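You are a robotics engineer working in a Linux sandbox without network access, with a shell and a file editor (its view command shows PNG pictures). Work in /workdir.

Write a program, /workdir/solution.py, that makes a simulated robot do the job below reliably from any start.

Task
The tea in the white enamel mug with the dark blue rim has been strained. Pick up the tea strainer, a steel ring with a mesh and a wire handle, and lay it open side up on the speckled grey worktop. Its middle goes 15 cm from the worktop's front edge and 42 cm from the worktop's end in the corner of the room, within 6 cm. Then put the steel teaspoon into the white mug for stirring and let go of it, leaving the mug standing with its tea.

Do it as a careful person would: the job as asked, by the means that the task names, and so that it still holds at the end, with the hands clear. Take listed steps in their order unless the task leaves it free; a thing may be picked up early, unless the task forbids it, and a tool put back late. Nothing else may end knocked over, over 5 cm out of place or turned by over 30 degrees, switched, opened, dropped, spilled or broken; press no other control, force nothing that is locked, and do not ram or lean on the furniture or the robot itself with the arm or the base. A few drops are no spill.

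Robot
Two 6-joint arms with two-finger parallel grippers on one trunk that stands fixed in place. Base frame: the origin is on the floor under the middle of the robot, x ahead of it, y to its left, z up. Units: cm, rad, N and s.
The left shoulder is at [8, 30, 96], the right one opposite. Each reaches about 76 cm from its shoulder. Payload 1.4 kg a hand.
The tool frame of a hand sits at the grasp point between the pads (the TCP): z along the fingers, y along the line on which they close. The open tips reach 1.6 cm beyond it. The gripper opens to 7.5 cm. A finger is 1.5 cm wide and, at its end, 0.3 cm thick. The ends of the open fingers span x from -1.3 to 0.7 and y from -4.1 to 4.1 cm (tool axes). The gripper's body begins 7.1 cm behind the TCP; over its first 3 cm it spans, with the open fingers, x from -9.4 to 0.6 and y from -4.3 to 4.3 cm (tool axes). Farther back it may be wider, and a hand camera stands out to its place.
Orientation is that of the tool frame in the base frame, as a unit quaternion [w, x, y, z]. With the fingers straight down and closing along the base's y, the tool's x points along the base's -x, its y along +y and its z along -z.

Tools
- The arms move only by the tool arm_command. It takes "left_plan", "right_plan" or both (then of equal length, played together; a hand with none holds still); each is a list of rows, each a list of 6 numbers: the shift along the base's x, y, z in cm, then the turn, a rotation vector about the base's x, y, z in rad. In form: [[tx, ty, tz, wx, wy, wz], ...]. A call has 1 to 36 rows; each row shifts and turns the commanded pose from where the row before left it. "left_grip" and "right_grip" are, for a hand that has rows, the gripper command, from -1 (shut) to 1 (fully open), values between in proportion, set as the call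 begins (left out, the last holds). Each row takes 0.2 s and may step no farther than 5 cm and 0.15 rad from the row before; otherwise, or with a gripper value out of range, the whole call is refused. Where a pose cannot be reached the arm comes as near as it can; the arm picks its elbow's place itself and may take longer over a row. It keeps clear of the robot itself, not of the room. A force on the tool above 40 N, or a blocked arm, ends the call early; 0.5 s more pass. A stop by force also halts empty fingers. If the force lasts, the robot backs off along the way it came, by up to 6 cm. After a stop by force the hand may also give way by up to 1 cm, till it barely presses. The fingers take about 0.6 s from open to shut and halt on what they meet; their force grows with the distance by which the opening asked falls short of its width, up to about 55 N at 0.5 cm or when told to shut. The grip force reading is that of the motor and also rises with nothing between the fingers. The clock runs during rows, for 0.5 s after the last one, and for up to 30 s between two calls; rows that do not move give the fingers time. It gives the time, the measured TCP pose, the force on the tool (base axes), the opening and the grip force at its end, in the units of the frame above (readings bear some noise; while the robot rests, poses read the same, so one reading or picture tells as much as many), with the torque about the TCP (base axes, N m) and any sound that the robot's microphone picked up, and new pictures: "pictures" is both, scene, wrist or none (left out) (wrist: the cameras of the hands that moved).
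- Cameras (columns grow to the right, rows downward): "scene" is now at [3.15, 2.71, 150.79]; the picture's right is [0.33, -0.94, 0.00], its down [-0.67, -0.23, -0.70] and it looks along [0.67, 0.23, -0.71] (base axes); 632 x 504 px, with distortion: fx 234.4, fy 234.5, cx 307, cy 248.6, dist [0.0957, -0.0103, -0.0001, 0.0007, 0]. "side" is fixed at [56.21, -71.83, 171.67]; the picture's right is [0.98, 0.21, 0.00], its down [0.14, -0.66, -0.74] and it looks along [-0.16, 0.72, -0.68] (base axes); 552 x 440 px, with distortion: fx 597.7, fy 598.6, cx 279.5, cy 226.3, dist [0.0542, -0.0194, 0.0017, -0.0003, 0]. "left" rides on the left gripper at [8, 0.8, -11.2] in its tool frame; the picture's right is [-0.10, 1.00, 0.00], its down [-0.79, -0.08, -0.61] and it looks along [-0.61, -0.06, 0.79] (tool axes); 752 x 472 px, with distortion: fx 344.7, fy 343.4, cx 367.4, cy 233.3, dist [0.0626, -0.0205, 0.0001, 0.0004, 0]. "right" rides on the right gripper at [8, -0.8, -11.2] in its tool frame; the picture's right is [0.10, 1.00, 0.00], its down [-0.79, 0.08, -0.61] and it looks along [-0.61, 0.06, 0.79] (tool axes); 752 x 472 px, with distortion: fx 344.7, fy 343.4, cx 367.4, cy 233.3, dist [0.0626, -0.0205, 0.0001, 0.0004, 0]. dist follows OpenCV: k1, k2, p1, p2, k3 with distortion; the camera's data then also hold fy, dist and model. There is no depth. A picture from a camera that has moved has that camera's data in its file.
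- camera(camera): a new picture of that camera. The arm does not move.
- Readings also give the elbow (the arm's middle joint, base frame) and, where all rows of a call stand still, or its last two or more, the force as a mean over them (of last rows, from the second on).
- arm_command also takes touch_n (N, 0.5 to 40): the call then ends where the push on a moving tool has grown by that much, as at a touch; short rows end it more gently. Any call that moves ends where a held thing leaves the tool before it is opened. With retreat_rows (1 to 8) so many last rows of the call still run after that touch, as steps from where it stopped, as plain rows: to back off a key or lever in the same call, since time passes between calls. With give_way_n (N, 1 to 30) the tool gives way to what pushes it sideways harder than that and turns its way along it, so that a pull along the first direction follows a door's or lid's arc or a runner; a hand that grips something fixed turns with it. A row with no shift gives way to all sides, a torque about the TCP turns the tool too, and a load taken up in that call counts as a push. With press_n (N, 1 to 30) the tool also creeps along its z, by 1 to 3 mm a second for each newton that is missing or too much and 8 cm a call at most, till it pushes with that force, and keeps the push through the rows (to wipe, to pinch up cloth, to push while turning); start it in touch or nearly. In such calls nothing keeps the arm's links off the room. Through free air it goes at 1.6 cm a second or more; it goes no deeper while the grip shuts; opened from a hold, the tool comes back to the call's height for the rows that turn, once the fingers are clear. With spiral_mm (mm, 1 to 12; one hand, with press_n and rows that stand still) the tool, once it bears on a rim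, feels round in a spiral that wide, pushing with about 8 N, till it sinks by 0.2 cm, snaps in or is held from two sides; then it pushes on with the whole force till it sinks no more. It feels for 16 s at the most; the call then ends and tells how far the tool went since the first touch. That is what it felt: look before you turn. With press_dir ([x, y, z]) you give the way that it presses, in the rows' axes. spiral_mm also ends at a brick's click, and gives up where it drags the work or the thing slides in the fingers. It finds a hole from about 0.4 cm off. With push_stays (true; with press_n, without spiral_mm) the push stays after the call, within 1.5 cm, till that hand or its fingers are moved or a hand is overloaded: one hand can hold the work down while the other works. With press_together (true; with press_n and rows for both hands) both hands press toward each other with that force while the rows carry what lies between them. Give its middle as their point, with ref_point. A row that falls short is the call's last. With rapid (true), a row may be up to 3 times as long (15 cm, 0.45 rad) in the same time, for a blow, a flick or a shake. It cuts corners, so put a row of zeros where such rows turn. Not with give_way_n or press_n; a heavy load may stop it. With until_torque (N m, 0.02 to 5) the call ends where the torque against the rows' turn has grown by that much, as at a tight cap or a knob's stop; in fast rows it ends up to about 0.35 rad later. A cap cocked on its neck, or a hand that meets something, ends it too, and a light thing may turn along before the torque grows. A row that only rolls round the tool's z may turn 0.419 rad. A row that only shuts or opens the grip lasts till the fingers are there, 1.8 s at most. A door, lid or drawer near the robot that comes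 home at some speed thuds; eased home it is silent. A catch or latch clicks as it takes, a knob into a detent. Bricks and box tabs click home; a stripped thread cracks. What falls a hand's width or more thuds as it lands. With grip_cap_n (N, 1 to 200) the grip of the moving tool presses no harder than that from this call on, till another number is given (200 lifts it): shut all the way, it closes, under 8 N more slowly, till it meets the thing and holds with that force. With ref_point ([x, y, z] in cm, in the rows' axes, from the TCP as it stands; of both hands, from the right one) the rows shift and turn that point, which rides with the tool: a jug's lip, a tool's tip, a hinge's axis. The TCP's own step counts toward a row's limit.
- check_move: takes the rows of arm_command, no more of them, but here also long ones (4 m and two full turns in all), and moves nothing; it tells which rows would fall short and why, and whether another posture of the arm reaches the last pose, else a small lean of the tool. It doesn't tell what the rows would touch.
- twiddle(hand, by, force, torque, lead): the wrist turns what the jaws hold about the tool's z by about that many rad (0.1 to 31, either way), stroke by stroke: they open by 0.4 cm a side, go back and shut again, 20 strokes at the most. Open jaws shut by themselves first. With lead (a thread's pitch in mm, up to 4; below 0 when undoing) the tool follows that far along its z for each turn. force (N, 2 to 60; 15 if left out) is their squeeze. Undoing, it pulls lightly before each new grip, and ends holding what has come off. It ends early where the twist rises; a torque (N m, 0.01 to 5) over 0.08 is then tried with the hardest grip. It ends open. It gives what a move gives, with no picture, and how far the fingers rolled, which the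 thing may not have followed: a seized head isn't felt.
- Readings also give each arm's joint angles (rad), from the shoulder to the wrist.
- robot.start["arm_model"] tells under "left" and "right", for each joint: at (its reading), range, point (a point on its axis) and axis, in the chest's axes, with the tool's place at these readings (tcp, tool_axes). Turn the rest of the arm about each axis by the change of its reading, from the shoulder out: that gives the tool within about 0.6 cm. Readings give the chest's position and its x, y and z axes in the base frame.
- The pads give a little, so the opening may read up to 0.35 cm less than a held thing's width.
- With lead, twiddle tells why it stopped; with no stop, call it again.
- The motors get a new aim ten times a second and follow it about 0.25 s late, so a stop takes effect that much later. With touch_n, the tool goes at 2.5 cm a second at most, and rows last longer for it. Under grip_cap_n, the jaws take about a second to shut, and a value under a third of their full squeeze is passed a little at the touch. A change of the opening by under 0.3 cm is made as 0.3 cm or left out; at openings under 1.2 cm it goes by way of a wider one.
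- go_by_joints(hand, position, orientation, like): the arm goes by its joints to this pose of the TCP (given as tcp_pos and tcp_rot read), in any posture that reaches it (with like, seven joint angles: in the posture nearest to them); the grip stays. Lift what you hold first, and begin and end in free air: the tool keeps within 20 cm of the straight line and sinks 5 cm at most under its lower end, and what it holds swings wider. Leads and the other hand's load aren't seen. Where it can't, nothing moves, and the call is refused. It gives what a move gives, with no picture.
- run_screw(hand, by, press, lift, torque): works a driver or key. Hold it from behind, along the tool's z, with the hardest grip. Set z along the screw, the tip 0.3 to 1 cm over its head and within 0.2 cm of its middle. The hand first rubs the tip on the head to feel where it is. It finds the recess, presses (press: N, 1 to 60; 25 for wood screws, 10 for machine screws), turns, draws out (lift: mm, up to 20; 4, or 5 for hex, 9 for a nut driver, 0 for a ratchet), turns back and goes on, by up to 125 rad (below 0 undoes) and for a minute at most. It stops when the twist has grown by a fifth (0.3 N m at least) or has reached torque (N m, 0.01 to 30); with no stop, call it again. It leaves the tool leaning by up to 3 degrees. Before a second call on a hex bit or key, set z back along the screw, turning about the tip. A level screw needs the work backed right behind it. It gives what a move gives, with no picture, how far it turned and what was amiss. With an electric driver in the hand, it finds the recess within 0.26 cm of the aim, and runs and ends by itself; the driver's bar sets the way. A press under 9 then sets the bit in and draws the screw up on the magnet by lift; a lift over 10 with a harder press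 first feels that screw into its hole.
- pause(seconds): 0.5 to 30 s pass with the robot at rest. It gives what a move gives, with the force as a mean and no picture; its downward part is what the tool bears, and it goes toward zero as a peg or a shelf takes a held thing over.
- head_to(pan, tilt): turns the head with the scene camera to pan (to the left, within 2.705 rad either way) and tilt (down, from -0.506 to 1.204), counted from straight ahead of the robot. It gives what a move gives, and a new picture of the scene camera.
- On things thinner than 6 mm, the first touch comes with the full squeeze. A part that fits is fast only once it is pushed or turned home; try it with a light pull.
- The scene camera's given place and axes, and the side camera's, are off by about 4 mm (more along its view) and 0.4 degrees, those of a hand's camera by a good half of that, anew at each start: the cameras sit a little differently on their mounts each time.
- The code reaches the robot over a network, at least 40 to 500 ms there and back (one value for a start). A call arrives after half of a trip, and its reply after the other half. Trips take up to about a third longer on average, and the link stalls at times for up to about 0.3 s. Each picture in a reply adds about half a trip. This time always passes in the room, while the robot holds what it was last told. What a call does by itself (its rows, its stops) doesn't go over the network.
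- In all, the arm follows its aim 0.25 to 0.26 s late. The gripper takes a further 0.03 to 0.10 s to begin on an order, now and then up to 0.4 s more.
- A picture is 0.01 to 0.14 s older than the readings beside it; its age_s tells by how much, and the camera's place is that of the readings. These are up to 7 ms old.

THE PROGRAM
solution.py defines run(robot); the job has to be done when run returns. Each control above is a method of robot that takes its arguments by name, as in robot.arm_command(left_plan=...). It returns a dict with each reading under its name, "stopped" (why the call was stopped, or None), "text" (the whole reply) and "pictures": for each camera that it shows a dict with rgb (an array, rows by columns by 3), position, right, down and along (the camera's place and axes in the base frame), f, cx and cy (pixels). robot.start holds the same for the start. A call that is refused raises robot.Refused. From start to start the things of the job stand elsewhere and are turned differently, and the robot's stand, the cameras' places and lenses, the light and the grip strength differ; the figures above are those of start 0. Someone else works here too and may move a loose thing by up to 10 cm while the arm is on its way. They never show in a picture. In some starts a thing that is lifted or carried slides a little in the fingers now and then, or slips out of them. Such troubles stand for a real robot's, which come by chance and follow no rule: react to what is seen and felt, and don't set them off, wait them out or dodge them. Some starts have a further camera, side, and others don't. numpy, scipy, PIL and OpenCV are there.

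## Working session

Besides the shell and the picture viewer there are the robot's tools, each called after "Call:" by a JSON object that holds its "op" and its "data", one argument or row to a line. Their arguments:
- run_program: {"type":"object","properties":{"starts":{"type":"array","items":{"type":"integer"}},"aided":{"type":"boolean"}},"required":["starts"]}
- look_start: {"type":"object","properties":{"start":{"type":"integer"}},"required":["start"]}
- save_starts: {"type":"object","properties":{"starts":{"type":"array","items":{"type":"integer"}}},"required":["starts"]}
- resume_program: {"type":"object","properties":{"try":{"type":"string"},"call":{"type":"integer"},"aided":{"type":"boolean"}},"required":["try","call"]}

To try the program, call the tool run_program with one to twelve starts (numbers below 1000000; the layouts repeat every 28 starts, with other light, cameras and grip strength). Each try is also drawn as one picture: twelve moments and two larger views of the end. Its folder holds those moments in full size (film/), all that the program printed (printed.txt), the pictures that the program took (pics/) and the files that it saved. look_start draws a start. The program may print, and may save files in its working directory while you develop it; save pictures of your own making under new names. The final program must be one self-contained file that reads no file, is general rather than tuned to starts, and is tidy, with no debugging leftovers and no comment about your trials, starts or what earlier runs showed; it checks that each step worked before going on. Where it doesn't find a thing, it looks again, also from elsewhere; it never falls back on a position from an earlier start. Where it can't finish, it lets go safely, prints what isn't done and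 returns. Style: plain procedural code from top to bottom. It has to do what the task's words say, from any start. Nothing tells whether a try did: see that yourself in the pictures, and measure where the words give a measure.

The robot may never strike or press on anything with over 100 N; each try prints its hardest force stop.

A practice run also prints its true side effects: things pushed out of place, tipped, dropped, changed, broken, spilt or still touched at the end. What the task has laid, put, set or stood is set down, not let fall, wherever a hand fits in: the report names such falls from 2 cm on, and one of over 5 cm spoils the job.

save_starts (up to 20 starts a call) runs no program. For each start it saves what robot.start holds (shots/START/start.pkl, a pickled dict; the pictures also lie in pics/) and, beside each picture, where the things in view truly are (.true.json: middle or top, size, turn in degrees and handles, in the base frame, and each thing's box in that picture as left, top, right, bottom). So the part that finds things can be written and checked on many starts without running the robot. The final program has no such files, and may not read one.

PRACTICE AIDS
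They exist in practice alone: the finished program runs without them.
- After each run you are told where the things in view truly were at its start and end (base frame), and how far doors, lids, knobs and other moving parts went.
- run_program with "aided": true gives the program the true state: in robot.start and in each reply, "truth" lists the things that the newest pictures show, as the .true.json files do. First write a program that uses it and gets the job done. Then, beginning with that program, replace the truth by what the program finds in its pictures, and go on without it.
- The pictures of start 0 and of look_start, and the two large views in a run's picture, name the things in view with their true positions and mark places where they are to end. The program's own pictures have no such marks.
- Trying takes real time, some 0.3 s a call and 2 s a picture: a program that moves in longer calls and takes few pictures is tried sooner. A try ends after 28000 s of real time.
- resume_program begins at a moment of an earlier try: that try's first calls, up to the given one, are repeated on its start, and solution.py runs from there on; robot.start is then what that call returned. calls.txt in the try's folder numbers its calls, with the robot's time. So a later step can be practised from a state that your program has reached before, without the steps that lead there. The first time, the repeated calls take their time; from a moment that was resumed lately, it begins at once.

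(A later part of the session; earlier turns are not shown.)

Call:
{"op": "run_program", "data": {
  "starts": [2,3,5,11,13,17,21,23],
  "aided": true
}}

```text
start 2: the program ran to its end; ended at 113 s after 77 calls; force stops 0; side effects: mug tipped; spilled 119 ml or g; mug was pushed out of place; mug was dropped, not set down; something was spilt; picture: runs/006_start2/film.png
truly, at the start (base frame, cm): tea strainer middle [44.7, 5.8, 100.7], turned -90.0 degrees; store unit worktop top [68.4, -8.0, 91.0], turned -90.0 degrees; teaspoon middle [59.4, -8.2, 91.7], turned -107.0 degrees; enamel mug middle [45.0, 4.0, 95.0], turned -80.0 degrees; mug middle [51.0, 34.7, 95.7], turned -90.0 degrees; folded cleaning cloth middle [53.0, -30.0, 91.3], its own corners [[44.9, -21.8, 91.1], [44.8, -22.5, 91.3], [45.3, -22.4, 91.4], [45.6, -22.1, 91.6]], 26% lying open; marker pen middle [50.0, -50.0, 91.9], turned -20.0 degrees; top store unit drawer middle [62.2, 35.7, 77.9], slid to 0.0 (shut 0.0, open 47.5); kettle switch middle [65.3, 38.3, 94.8], turned to 0.0 degrees (shut 0.0, open 14.0); labelled sachet middle [68.0, -27.0, 91.4]; left store unit cupboard drawer middle [62.2, -10.4, 77.9], slid to 0.0 (shut 0.0, open 47.5); labelled sachet middle [68.0, -40.0, 91.4]; batch card middle [51.0, -65.0, 91.0], its own corners [[46.8, -58.9, 91.0], [47.7, -71.6, 91.0], [55.2, -71.1, 91.0], [54.3, -58.4, 91.0]], 100% lying open; second store unit drawer middle [62.2, 35.7, 63.5], slid to 0.0 (shut 0.0, open 47.5); right store unit cupboard drawer middle [62.2, -54.1, 77.9], slid to 0.0 (shut 0.0, open 47.5)
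truly, at the end (base frame, cm): tea strainer middle [52.2, 20.1, 93.4], turned 0.0 degrees; store unit worktop top [68.4, -8.0, 91.0], turned -90.0 degrees; teaspoon middle [53.3, 11.4, 91.8], turned -29.0 degrees; enamel mug middle [20.7, 48.1, 3.5], turned 55.0 degrees; folded cleaning cloth middle [53.0, -30.0, 91.3], its own corners [[44.9, -21.8, 91.1], [44.8, -22.5, 91.3], [45.3, -22.4, 91.4], [45.6, -22.1, 91.6]], 26% lying open; left store unit cupboard drawer middle [62.2, -10.4, 77.9], slid to 0.0 (shut 0.0, open 47.5); mug middle [51.0, 34.7, 95.7], turned -90.0 degrees; labelled sachet middle [68.0, -27.0, 91.4]; water jug middle [81.0, -10.0, 101.5], turned -90.0 degrees; labelled sachet middle [68.0, -40.0, 91.4]; marker pen middle [50.0, -50.0, 91.9], turned -20.0 degrees; kettle switch middle [65.3, 38.3, 94.8], turned to 0.0 degrees (shut 0.0, open 14.0); funnel middle [83.0, -32.0, 97.2], turned -90.0 degrees
truly, parts that move: top store unit drawer slides from 0 (shut) to 475 (open) mm: 0 at the start, 0 to 0 on the way, 0 at the end; kettle switch turns from 0 (shut) to 14 (open) degrees: 0 at the start, 0 to 0 on the way, 0 at the end; left store unit cupboard drawer slides from 0 (shut) to 475 (open) mm: 0 at the start, 0 to 0 on the way, 0 at the end; second store unit drawer slides from 0 (shut) to 475 (open) mm: 0 at the start, 0 to 0 on the way, 0 at the end; right store unit cupboard drawer slides from 0 (shut) to 475 (open) mm: 0 at the start, 0 to 0 on the way, 0 at the end; kettle lid turns from 0 (shut) to 82 (open) degrees: -0 at the start, -0 to -0 on the way, -0 at the end

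start 3: the program ran to its end; ended at 81 s after 63 calls; force stops 0; side effects: none; picture: runs/006_start3/film.png
truly, at the start (base frame, cm): tea strainer middle [44.7, 3.3, 100.7], turned -90.0 degrees; store unit worktop top [63.4, -8.0, 91.0], turned -90.0 degrees; teaspoon middle [48.6, -10.3, 91.7], turned 18.0 degrees; enamel mug middle [45.0, 1.5, 95.0], turned -80.0 degrees; mug middle [51.1, 32.3, 95.7], turned -90.0 degrees; marker pen middle [45.0, -50.0, 91.9], turned -20.0 degrees; folded cleaning cloth middle [48.0, -30.0, 91.3], its own corners [[39.9, -21.8, 91.1], [39.8, -22.5, 91.3], [40.3, -22.4, 91.4], [40.6, -22.1, 91.6]], 26% lying open; batch card middle [46.0, -65.0, 91.0], its own corners [[41.8, -58.9, 91.0], [42.7, -71.6, 91.0], [50.2, -71.1, 91.0], [49.3, -58.4, 91.0]], 100% lying open; kettle switch middle [60.3, 38.3, 94.8], turned to 0.0 degrees (shut 0.0, open 14.0); top store unit drawer middle [57.2, 35.7, 77.9], slid to 0.0 (shut 0.0, open 47.5); labelled sachet middle [63.0, -40.0, 91.4]; kettle middle [70.0, 40.7, 102.4], turned -90.0 degrees; right store unit cupboard drawer middle [57.2, -54.1, 77.9], slid to 0.0 (shut 0.0, open 47.5); kettle lid middle [70.1, 43.5, 112.5], turned to -0.0 degrees (shut 0.0, open 82.0); kettle base middle [70.0, 43.8, 92.1], turned -90.0 degrees; labelled sachet middle [63.0, -27.0, 91.4]
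truly, at the end (base frame, cm): tea strainer middle [48.0, 20.0, 93.4], turned -2.0 degrees; store unit worktop top [63.4, -8.0, 91.0], turned -90.0 degrees; teaspoon middle [43.2, 4.0, 96.8], turned -42.0 degrees; enamel mug middle [45.0, 1.5, 95.0], turned -80.0 degrees; folded cleaning cloth middle [48.0, -30.0, 91.3], its own corners [[39.9, -21.8, 91.1], [39.8, -22.5, 91.3], [40.3, -22.4, 91.4], [40.6, -22.1, 91.6]], 26% lying open; mug middle [51.1, 32.3, 95.7], turned -90.0 degrees; marker pen middle [45.0, -50.0, 91.9], turned -20.0 degrees; kettle switch middle [60.3, 38.3, 94.8], turned to 0.0 degrees (shut 0.0, open 14.0); labelled sachet middle [63.0, -27.0, 91.4]; labelled sachet middle [63.0, -40.0, 91.4]; batch card middle [46.0, -65.0, 91.0], its own corners [[41.8, -58.9, 91.0], [42.7, -71.6, 91.0], [50.2, -71.1, 91.0], [49.3, -58.4, 91.0]], 100% lying open; top store unit drawer middle [57.2, 35.7, 77.9], slid to 0.0 (shut 0.0, open 47.5)
truly, parts that move: kettle switch turns from 0 (shut) to 14 (open) degrees: 0 at the start, 0 to 0 on the way, 0 at the end; top store unit drawer slides from 0 (shut) to 475 (open) mm: 0 at the start, 0 to 0 on the way, 0 at the end; right store unit cupboard drawer slides from 0 (shut) to 475 (open) mm: 0 at the start, 0 to 0 on the way, 0 at the end; kettle lid turns from 0 (shut) to 82 (open) degrees: -0 at the start, -0 to -0 on the way, -0 at the end; left store unit cupboard drawer slides from 0 (shut) to 475 (open) mm: 0 at the start, 0 to 0 on the way, 0 at the end; second store unit drawer slides from 0 (shut) to 475 (open) mm: 0 at the start, 0 to 0 on the way, 0 at the end

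start 5: the program ran to its end; ended at 61 s after 49 calls; force stops 0; side effects: none; picture: runs/006_start5/film.png
truly, at the start (base frame, cm): tea strainer middle [49.7, 2.4, 100.7], turned -90.0 degrees; store unit worktop top [68.4, -3.0, 91.0], turned -90.0 degrees; teaspoon middle [55.7, -12.9, 91.7], turned -163.0 degrees; enamel mug middle [50.0, 0.6, 95.0], turned -80.0 degrees; folded cleaning cloth middle [53.0, -25.0, 91.3], its own corners [[44.9, -16.8, 91.1], [44.8, -17.5, 91.3], [45.3, -17.4, 91.4], [45.6, -17.1, 91.6]], 26% lying open; marker pen middle [50.0, -45.0, 91.9], turned -20.0 degrees; mug middle [56.1, 31.3, 95.7], turned -90.0 degrees; top store unit drawer middle [62.2, 40.7, 77.9], slid to 0.0 (shut 0.0, open 47.5); batch card middle [51.0, -60.0, 91.0], its own corners [[46.8, -53.9, 91.0], [47.7, -66.6, 91.0], [55.2, -66.1, 91.0], [54.3, -53.4, 91.0]], 100% lying open; kettle switch middle [65.3, 43.3, 94.8], turned to 0.0 degrees (shut 0.0, open 14.0); labelled sachet middle [68.0, -35.0, 91.4]; right store unit cupboard drawer middle [62.2, -49.1, 77.9], slid to 0.0 (shut 0.0, open 47.5); labelled sachet middle [68.0, -22.0, 91.4]; left store unit cupboard drawer middle [62.2, -5.4, 77.9], slid to 0.0 (shut 0.0, open 47.5); second store unit drawer middle [62.2, 40.7, 63.5], slid to 0.0 (shut 0.0, open 47.5)
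truly, at the end (base frame, cm): tea strainer middle [51.4, 22.7, 93.4], turned -46.0 degrees; store unit worktop top [68.4, -3.0, 91.0], turned -90.0 degrees; teaspoon middle [50.9, 1.5, 96.6], turned 165.0 degrees; enamel mug middle [50.0, 0.6, 95.0], turned -80.0 degrees; marker pen middle [50.0, -45.0, 91.9], turned -20.0 degrees; folded cleaning cloth middle [53.0, -25.0, 91.3], its own corners [[44.9, -16.8, 91.1], [44.8, -17.5, 91.3], [45.3, -17.4, 91.4], [45.6, -17.1, 91.6]], 26% lying open; mug middle [56.1, 31.3, 95.7], turned -90.0 degrees; batch card middle [51.0, -60.0, 91.0], its own corners [[46.8, -53.9, 91.0], [47.7, -66.6, 91.0], [55.2, -66.1, 91.0], [54.3, -53.4, 91.0]], 100% lying open; kettle switch middle [65.3, 43.3, 94.8], turned to 0.0 degrees (shut 0.0, open 14.0)
truly, parts that move: top store unit drawer slides from 0 (shut) to 475 (open) mm: 0 at the start, 0 to 0 on the way, 0 at the end; kettle switch turns from 0 (shut) to 14 (open) degrees: 0 at the start, 0 to 0 on the way, 0 at the end; right store unit cupboard drawer slides from 0 (shut) to 475 (open) mm: 0 at the start, 0 to 0 on the way, 0 at the end; left store unit cupboard drawer slides from 0 (shut) to 475 (open) mm: 0 at the start, 0 to 0 on the way, 0 at the end; second store unit drawer slides from 0 (shut) to 475 (open) mm: 0 at the start, 0 to 0 on the way, 0 at the end; kettle lid turns from 0 (shut) to 82 (open) degrees: -0 at the start, -0 to -0 on the way, -0 at the end

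start 11: the program ran to its end; ended at 128 s after 103 calls; force stops 0; side effects: none; picture: runs/006_start11/film.png
truly, at the start (base frame, cm): tea strainer middle [49.7, 1.3, 100.7], turned -90.0 degrees; store unit worktop top [68.4, -8.0, 91.0], turned -90.0 degrees; teaspoon middle [63.7, -13.6, 91.7], turned -127.0 degrees; enamel mug middle [50.0, -0.5, 95.0], turned -80.0 degrees; folded cleaning cloth middle [53.0, -30.0, 91.3], its own corners [[44.9, -21.8, 91.1], [44.8, -22.5, 91.3], [45.3, -22.4, 91.4], [45.6, -22.1, 91.6]], 26% lying open; mug middle [56.1, 30.2, 95.7], turned -90.0 degrees; marker pen middle [50.0, -50.0, 91.9], turned -20.0 degrees; top store unit drawer middle [62.2, 35.7, 77.9], slid to 0.0 (shut 0.0, open 47.5); kettle switch middle [65.3, 38.3, 94.8], turned to 0.0 degrees (shut 0.0, open 14.0); labelled sachet middle [68.0, -27.0, 91.4]; left store unit cupboard drawer middle [62.2, -10.4, 77.9], slid to 0.0 (shut 0.0, open 47.5); labelled sachet middle [68.0, -40.0, 91.4]; second store unit drawer middle [62.2, 35.7, 63.5], slid to 0.0 (shut 0.0, open 47.5); batch card middle [51.0, -65.0, 91.0], its own corners [[46.8, -58.9, 91.0], [47.7, -71.6, 91.0], [55.2, -71.1, 91.0], [54.3, -58.4, 91.0]], 100% lying open; right store unit cupboard drawer middle [62.2, -54.1, 77.9], slid to 0.0 (shut 0.0, open 47.5)
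truly, at the end (base frame, cm): tea strainer middle [52.5, 19.8, 93.4], turned -30.0 degrees; store unit worktop top [68.4, -8.0, 91.0], turned -90.0 degrees; teaspoon middle [43.5, -12.4, 91.7], turned -77.0 degrees; enamel mug middle [50.0, -0.5, 95.0], turned -80.0 degrees; folded cleaning cloth middle [53.0, -30.0, 91.3], its own corners [[44.9, -21.8, 91.1], [44.8, -22.5, 91.3], [45.3, -22.4, 91.4], [45.6, -22.1, 91.6]], 26% lying open; left store unit cupboard drawer middle [62.2, -10.4, 77.9], slid to 0.0 (shut 0.0, open 47.5); labelled sachet middle [68.0, -27.0, 91.4]; marker pen middle [50.0, -50.0, 91.9], turned -20.0 degrees; labelled sachet middle [68.0, -40.0, 91.4]; water jug middle [81.0, -10.0, 101.5], turned -90.0 degrees; mug middle [56.1, 30.2, 95.7], turned -90.0 degrees; funnel middle [83.0, -32.0, 97.2], turned -90.0 degrees; right store unit cupboard drawer middle [62.2, -54.1, 77.9], slid to 0.0 (shut 0.0, open 47.5)
truly, parts that move: top store unit drawer slides from 0 (shut) to 475 (open) mm: 0 at the start, 0 to 0 on the way, 0 at the end; kettle switch turns from 0 (shut) to 14 (open) degrees: 0 at the start, 0 to 0 on the way, 0 at the end; left store unit cupboard drawer slides from 0 (shut) to 475 (open) mm: 0 at the start, 0 to 0 on the way, 0 at the end; second store unit drawer slides from 0 (shut) to 475 (open) mm: 0 at the start, 0 to 0 on the way, 0 at the end; right store unit cupboard drawer slides from 0 (shut) to 475 (open) mm: 0 at the start, 0 to 0 on the way, 0 at the end; kettle lid turns from 0 (shut) to 82 (open) degrees: -0 at the start, -0 to -0 on the way, -0 at the end

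start 13: the program ran to its end; ended at 62 s after 46 calls; force stops 0; side effects: none; picture: runs/006_start13/film.png
truly, at the start (base frame, cm): tea strainer middle [44.7, -1.9, 100.7], turned -90.0 degrees; store unit worktop top [63.4, -8.0, 91.0], turned -90.0 degrees; teaspoon middle [49.6, -19.6, 91.7], turned -177.0 degrees; enamel mug middle [45.0, -3.7, 95.0], turned -80.0 degrees; mug middle [51.1, 27.0, 95.7], turned -90.0 degrees; marker pen middle [45.0, -50.0, 91.9], turned -20.0 degrees; folded cleaning cloth middle [48.0, -30.0, 91.3], its own corners [[39.9, -21.8, 91.1], [39.8, -22.5, 91.3], [40.3, -22.4, 91.4], [40.6, -22.1, 91.6]], 26% lying open; batch card middle [46.0, -65.0, 91.0], its own corners [[41.8, -58.9, 91.0], [42.7, -71.6, 91.0], [50.2, -71.1, 91.0], [49.3, -58.4, 91.0]], 100% lying open; kettle switch middle [60.3, 38.3, 94.8], turned to 0.0 degrees (shut 0.0, open 14.0); top store unit drawer middle [57.2, 35.7, 77.9], slid to 0.0 (shut 0.0, open 47.5); kettle middle [70.0, 40.7, 102.4], turned -90.0 degrees; labelled sachet middle [63.0, -40.0, 91.4]; kettle lid middle [70.1, 43.5, 112.5], turned to -0.0 degrees (shut 0.0, open 82.0); right store unit cupboard drawer middle [57.2, -54.1, 77.9], slid to 0.0 (shut 0.0, open 47.5); kettle base middle [70.0, 43.8, 92.1], turned -90.0 degrees; labelled sachet middle [63.0, -27.0, 91.4]
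truly, at the end (base frame, cm): tea strainer middle [48.6, 19.2, 93.4], turned -45.0 degrees; store unit worktop top [63.4, -8.0, 91.0], turned -90.0 degrees; teaspoon middle [47.0, -3.2, 97.2], turned 165.0 degrees; enamel mug middle [45.0, -3.7, 95.0], turned -80.0 degrees; folded cleaning cloth middle [48.0, -30.0, 91.3], its own corners [[39.9, -21.8, 91.1], [39.8, -22.5, 91.3], [40.3, -22.4, 91.4], [40.6, -22.1, 91.6]], 26% lying open; mug middle [51.1, 27.0, 95.7], turned -90.0 degrees; marker pen middle [45.0, -50.0, 91.9], turned -20.0 degrees; kettle switch middle [60.3, 38.3, 94.8], turned to 0.0 degrees (shut 0.0, open 14.0); labelled sachet middle [63.0, -27.0, 91.4]; batch card middle [46.0, -65.0, 91.0], its own corners [[41.8, -58.9, 91.0], [42.7, -71.6, 91.0], [50.2, -71.1, 91.0], [49.3, -58.4, 91.0]], 100% lying open; labelled sachet middle [63.0, -40.0, 91.4]; top store unit drawer middle [57.2, 35.7, 77.9], slid to 0.0 (shut 0.0, open 47.5)
truly, parts that move: kettle switch turns from 0 (shut) to 14 (open) degrees: 0 at the start, 0 to 0 on the way, 0 at the end; top store unit drawer slides from 0 (shut) to 475 (open) mm: 0 at the start, 0 to 0 on the way, 0 at the end; kettle lid turns from 0 (shut) to 82 (open) degrees: -0 at the start, -0 to -0 on the way, -0 at the end; right store unit cupboard drawer slides from 0 (shut) to 475 (open) mm: 0 at the start, 0 to 0 on the way, 0 at the end; left store unit cupboard drawer slides from 0 (shut) to 475 (open) mm: 0 at the start, 0 to 0 on the way, 0 at the end; second store unit drawer slides from 0 (shut) to 475 (open) mm: 0 at the start, 0 to 0 on the way, 0 at the end

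start 17: the program ran to its end; ended at 132 s after 106 calls; force stops 0; side effects: none; picture: runs/006_start17/film.png
truly, at the start (base frame, cm): tea strainer middle [64.7, 2.1, 100.7], turned -90.0 degrees; store unit worktop top [83.4, -8.0, 91.0], turned -90.0 degrees; teaspoon middle [62.6, -11.2, 91.7], turned -172.0 degrees; enamel mug middle [65.0, 0.3, 95.0], turned -80.0 degrees; folded cleaning cloth middle [68.0, -30.0, 91.3], its own corners [[59.9, -21.8, 91.1], [59.8, -22.5, 91.3], [60.3, -22.4, 91.4], [60.6, -22.1, 91.6]], 26% lying open; mug middle [71.1, 31.1, 95.7], turned -90.0 degrees; top store unit drawer middle [77.2, 35.7, 77.9], slid to 0.0 (shut 0.0, open 47.5); kettle switch middle [80.3, 38.3, 94.8], turned to 0.0 degrees (shut 0.0, open 14.0); labelled sachet middle [83.0, -27.0, 91.4]; batch card middle [66.0, -65.0, 91.0], its own corners [[61.8, -58.9, 91.0], [62.7, -71.6, 91.0], [70.2, -71.1, 91.0], [69.3, -58.4, 91.0]], 100% lying open; left store unit cupboard drawer middle [77.2, -10.4, 77.9], slid to 0.0 (shut 0.0, open 47.5); labelled sachet middle [83.0, -40.0, 91.4]
truly, at the end (base frame, cm): tea strainer middle [66.0, 18.3, 93.4], turned -23.0 degrees; store unit worktop top [83.4, -8.0, 91.0], turned -90.0 degrees; teaspoon middle [56.5, 3.8, 91.7], turned -113.0 degrees; enamel mug middle [65.0, 0.3, 95.0], turned -80.0 degrees; left store unit cupboard drawer middle [77.2, -10.4, 77.9], slid to 0.0 (shut 0.0, open 47.5); folded cleaning cloth middle [68.0, -30.0, 91.3], its own corners [[59.9, -21.8, 91.1], [59.8, -22.5, 91.3], [60.3, -22.4, 91.4], [60.6, -22.1, 91.6]], 26% lying open; labelled sachet middle [83.0, -27.0, 91.4]; water jug middle [96.0, -10.0, 101.5], turned -90.0 degrees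; mug middle [71.1, 31.1, 95.7], turned -90.0 degrees; labelled sachet middle [83.0, -40.0, 91.4]; teapot middle [97.0, 15.0, 96.9], turned -70.0 degrees; teapot lid middle [97.1, 14.7, 103.9], turned -70.0 degrees
truly, parts that move: top store unit drawer slides from 0 (shut) to 475 (open) mm: 0 at the start, 0 to 0 on the way, 0 at the end; kettle switch turns from 0 (shut) to 14 (open) degrees: 0 at the start, 0 to 0 on the way, 0 at the end; left store unit cupboard drawer slides from 0 (shut) to 475 (open) mm: 0 at the start, 0 to 0 on the way, 0 at the end; kettle lid turns from 0 (shut) to 82 (open) degrees: -0 at the start, -0 to -0 on the way, -0 at the end; second store unit drawer slides from 0 (shut) to 475 (open) mm: 0 at the start, 0 to 0 on the way, 0 at the end

start 21: the program ran to its end; ended at 78 s after 47 calls; force stops 0; side effects: none; picture: runs/006_start21/film.png
truly, at the start (base frame, cm): tea strainer middle [54.0, 5.8, 100.7], turned -90.0 degrees; store unit worktop top [68.4, -8.0, 91.0], turned -90.0 degrees; teaspoon middle [55.8, -13.9, 91.7], turned 97.0 degrees; enamel mug middle [54.3, 4.0, 95.0], turned -80.0 degrees; folded cleaning cloth middle [53.0, -30.0, 91.3], its own corners [[44.9, -21.8, 91.1], [44.8, -22.5, 91.3], [45.3, -22.4, 91.4], [45.6, -22.1, 91.6]], 26% lying open; marker pen middle [50.0, -50.0, 91.9], turned -20.0 degrees; mug middle [60.2, 34.5, 95.7], turned -89.0 degrees; top store unit drawer middle [62.2, 35.7, 77.9], slid to 0.0 (shut 0.0, open 47.5); kettle switch middle [65.3, 38.3, 94.8], turned to -0.0 degrees (shut 0.0, open 14.0); labelled sachet middle [68.0, -27.0, 91.4]; labelled sachet middle [68.0, -40.0, 91.4]; left store unit cupboard drawer middle [62.2, -10.4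, 77.9], slid to 0.0 (shut 0.0, open 47.5); batch card middle [51.0, -65.0, 91.0], its own corners [[46.8, -58.9, 91.0], [47.7, -71.6, 91.0], [55.2, -71.1, 91.0], [54.3, -58.4, 91.0]], 100% lying open; right store unit cupboard drawer middle [62.2, -54.1, 77.9], slid to 0.0 (shut 0.0, open 47.5); second store unit drawer middle [62.2, 35.7, 63.5], slid to 0.0 (shut 0.0, open 47.5)
truly, at the end (base frame, cm): tea strainer middle [51.5, 18.2, 93.4], turned -7.0 degrees; store unit worktop top [68.4, -8.0, 91.0], turned -90.0 degrees; teaspoon middle [54.7, 2.8, 97.3], turned 73.0 degrees; enamel mug middle [54.3, 4.0, 95.0], turned -80.0 degrees; folded cleaning cloth middle [53.0, -30.0, 91.3], its own corners [[44.9, -21.8, 91.1], [44.8, -22.5, 91.3], [45.3, -22.4, 91.4], [45.6, -22.1, 91.6]], 26% lying open; marker pen middle [50.0, -50.0, 91.9], turned -20.0 degrees; mug middle [60.2, 34.5, 95.7], turned -89.0 degrees; kettle switch middle [65.3, 38.3, 94.8], turned to -0.0 degrees (shut 0.0, open 14.0); batch card middle [51.0, -65.0, 91.0], its own corners [[46.8, -58.9, 91.0], [47.7, -71.6, 91.0], [55.2, -71.1, 91.0], [54.3, -58.4, 91.0]], 100% lying open; labelled sachet middle [68.0, -27.0, 91.4]; labelled sachet middle [68.0, -40.0, 91.4]
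truly, parts that move: top store unit drawer slides from 0 (shut) to 475 (open) mm: 0 at the start, 0 to 0 on the way, 0 at the end; kettle switch turns from 0 (shut) to 14 (open) degrees: -0 at the start, -0 to -0 on the way, -0 at the end; left store unit cupboard drawer slides from 0 (shut) to 475 (open) mm: 0 at the start, 0 to 0 on the way, 0 at the end; right store unit cupboard drawer slides from 0 (shut) to 475 (open) mm: 0 at the start, 0 to 0 on the way, 0 at the end; second store unit drawer slides from 0 (shut) to 475 (open) mm: 0 at the start, 0 to 0 on the way, 0 at the end; kettle lid turns from 0 (shut) to 82 (open) degrees: -0 at the start, -0 to -0 on the way, -0 at the end

start 23: the program ran to its end; ended at 117 s after 99 calls; force stops 0; side effects: teaspoon on the floor; picture: runs/006_start23/film.png
truly, at the start (base frame, cm): tea strainer middle [56.9, 5.8, 100.7], turned -90.0 degrees; store unit worktop top [83.4, -8.0, 91.0], turned -90.0 degrees; teaspoon middle [57.5, -13.0, 91.7], turned 6.0 degrees; enamel mug middle [57.2, 4.0, 95.0], turned -80.0 degrees; mug middle [63.3, 34.7, 95.7], turned -90.0 degrees; folded cleaning cloth middle [68.0, -30.0, 91.3], its own corners [[59.9, -21.8, 91.1], [59.8, -22.5, 91.3], [60.3, -22.4, 91.4], [60.6, -22.1, 91.6]], 26% lying open; marker pen middle [65.0, -50.0, 91.9], turned -20.0 degrees; top store unit drawer middle [77.2, 35.7, 77.9], slid to 0.0 (shut 0.0, open 47.5); kettle switch middle [80.3, 38.3, 94.8], turned to 0.0 degrees (shut 0.0, open 14.0); labelled sachet middle [83.0, -27.0, 91.4]; left store unit cupboard drawer middle [77.2, -10.4, 77.9], slid to 0.0 (shut 0.0, open 47.5); batch card middle [66.0, -65.0, 91.0], its own corners [[61.8, -58.9,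 91.0], [62.7, -71.6, 91.0], [70.2, -71.1, 91.0], [69.3, -58.4, 91.0]], 100% lying open; labelled sachet middle [83.0, -40.0, 91.4]
truly, at the end (base frame, cm): tea strainer middle [67.9, 19.6, 93.4], turned -3.0 degrees; store unit worktop top [83.4, -8.0, 91.0], turned -90.0 degrees; teaspoon middle [44.1, -7.6, 0.8], turned -43.0 degrees; enamel mug middle [57.2, 4.0, 95.0], turned -80.0 degrees; folded cleaning cloth middle [68.0, -30.0, 91.3], its own corners [[59.9, -21.8, 91.1], [59.8, -22.5, 91.3], [60.3, -22.4, 91.4], [60.6, -22.1, 91.6]], 26% lying open; left store unit cupboard drawer middle [77.2, -10.4, 77.9], slid to -0.0 (shut 0.0, open 47.5); mug middle [63.3, 34.7, 95.7], turned -90.0 degrees; labelled sachet middle [83.0, -27.0, 91.4]
truly, parts that move: top store unit drawer slides from 0 (shut) to 475 (open) mm: 0 at the start, 0 to 0 on the way, 0 at the end; kettle switch turns from 0 (shut) to 14 (open) degrees: 0 at the start, 0 to 0 on the way, 0 at the end; left store unit cupboard drawer slides from 0 (shut) to 475 (open) mm: 0 at the start, 0 to 0 on the way, -0 at the end; kettle lid turns from 0 (shut) to 82 (open) degrees: -0 at the start, -0 to -0 on the way, -0 at the end; second store unit drawer slides from 0 (shut) to 475 (open) mm: 0 at the start, 0 to 0 on the way, 0 at the end
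```

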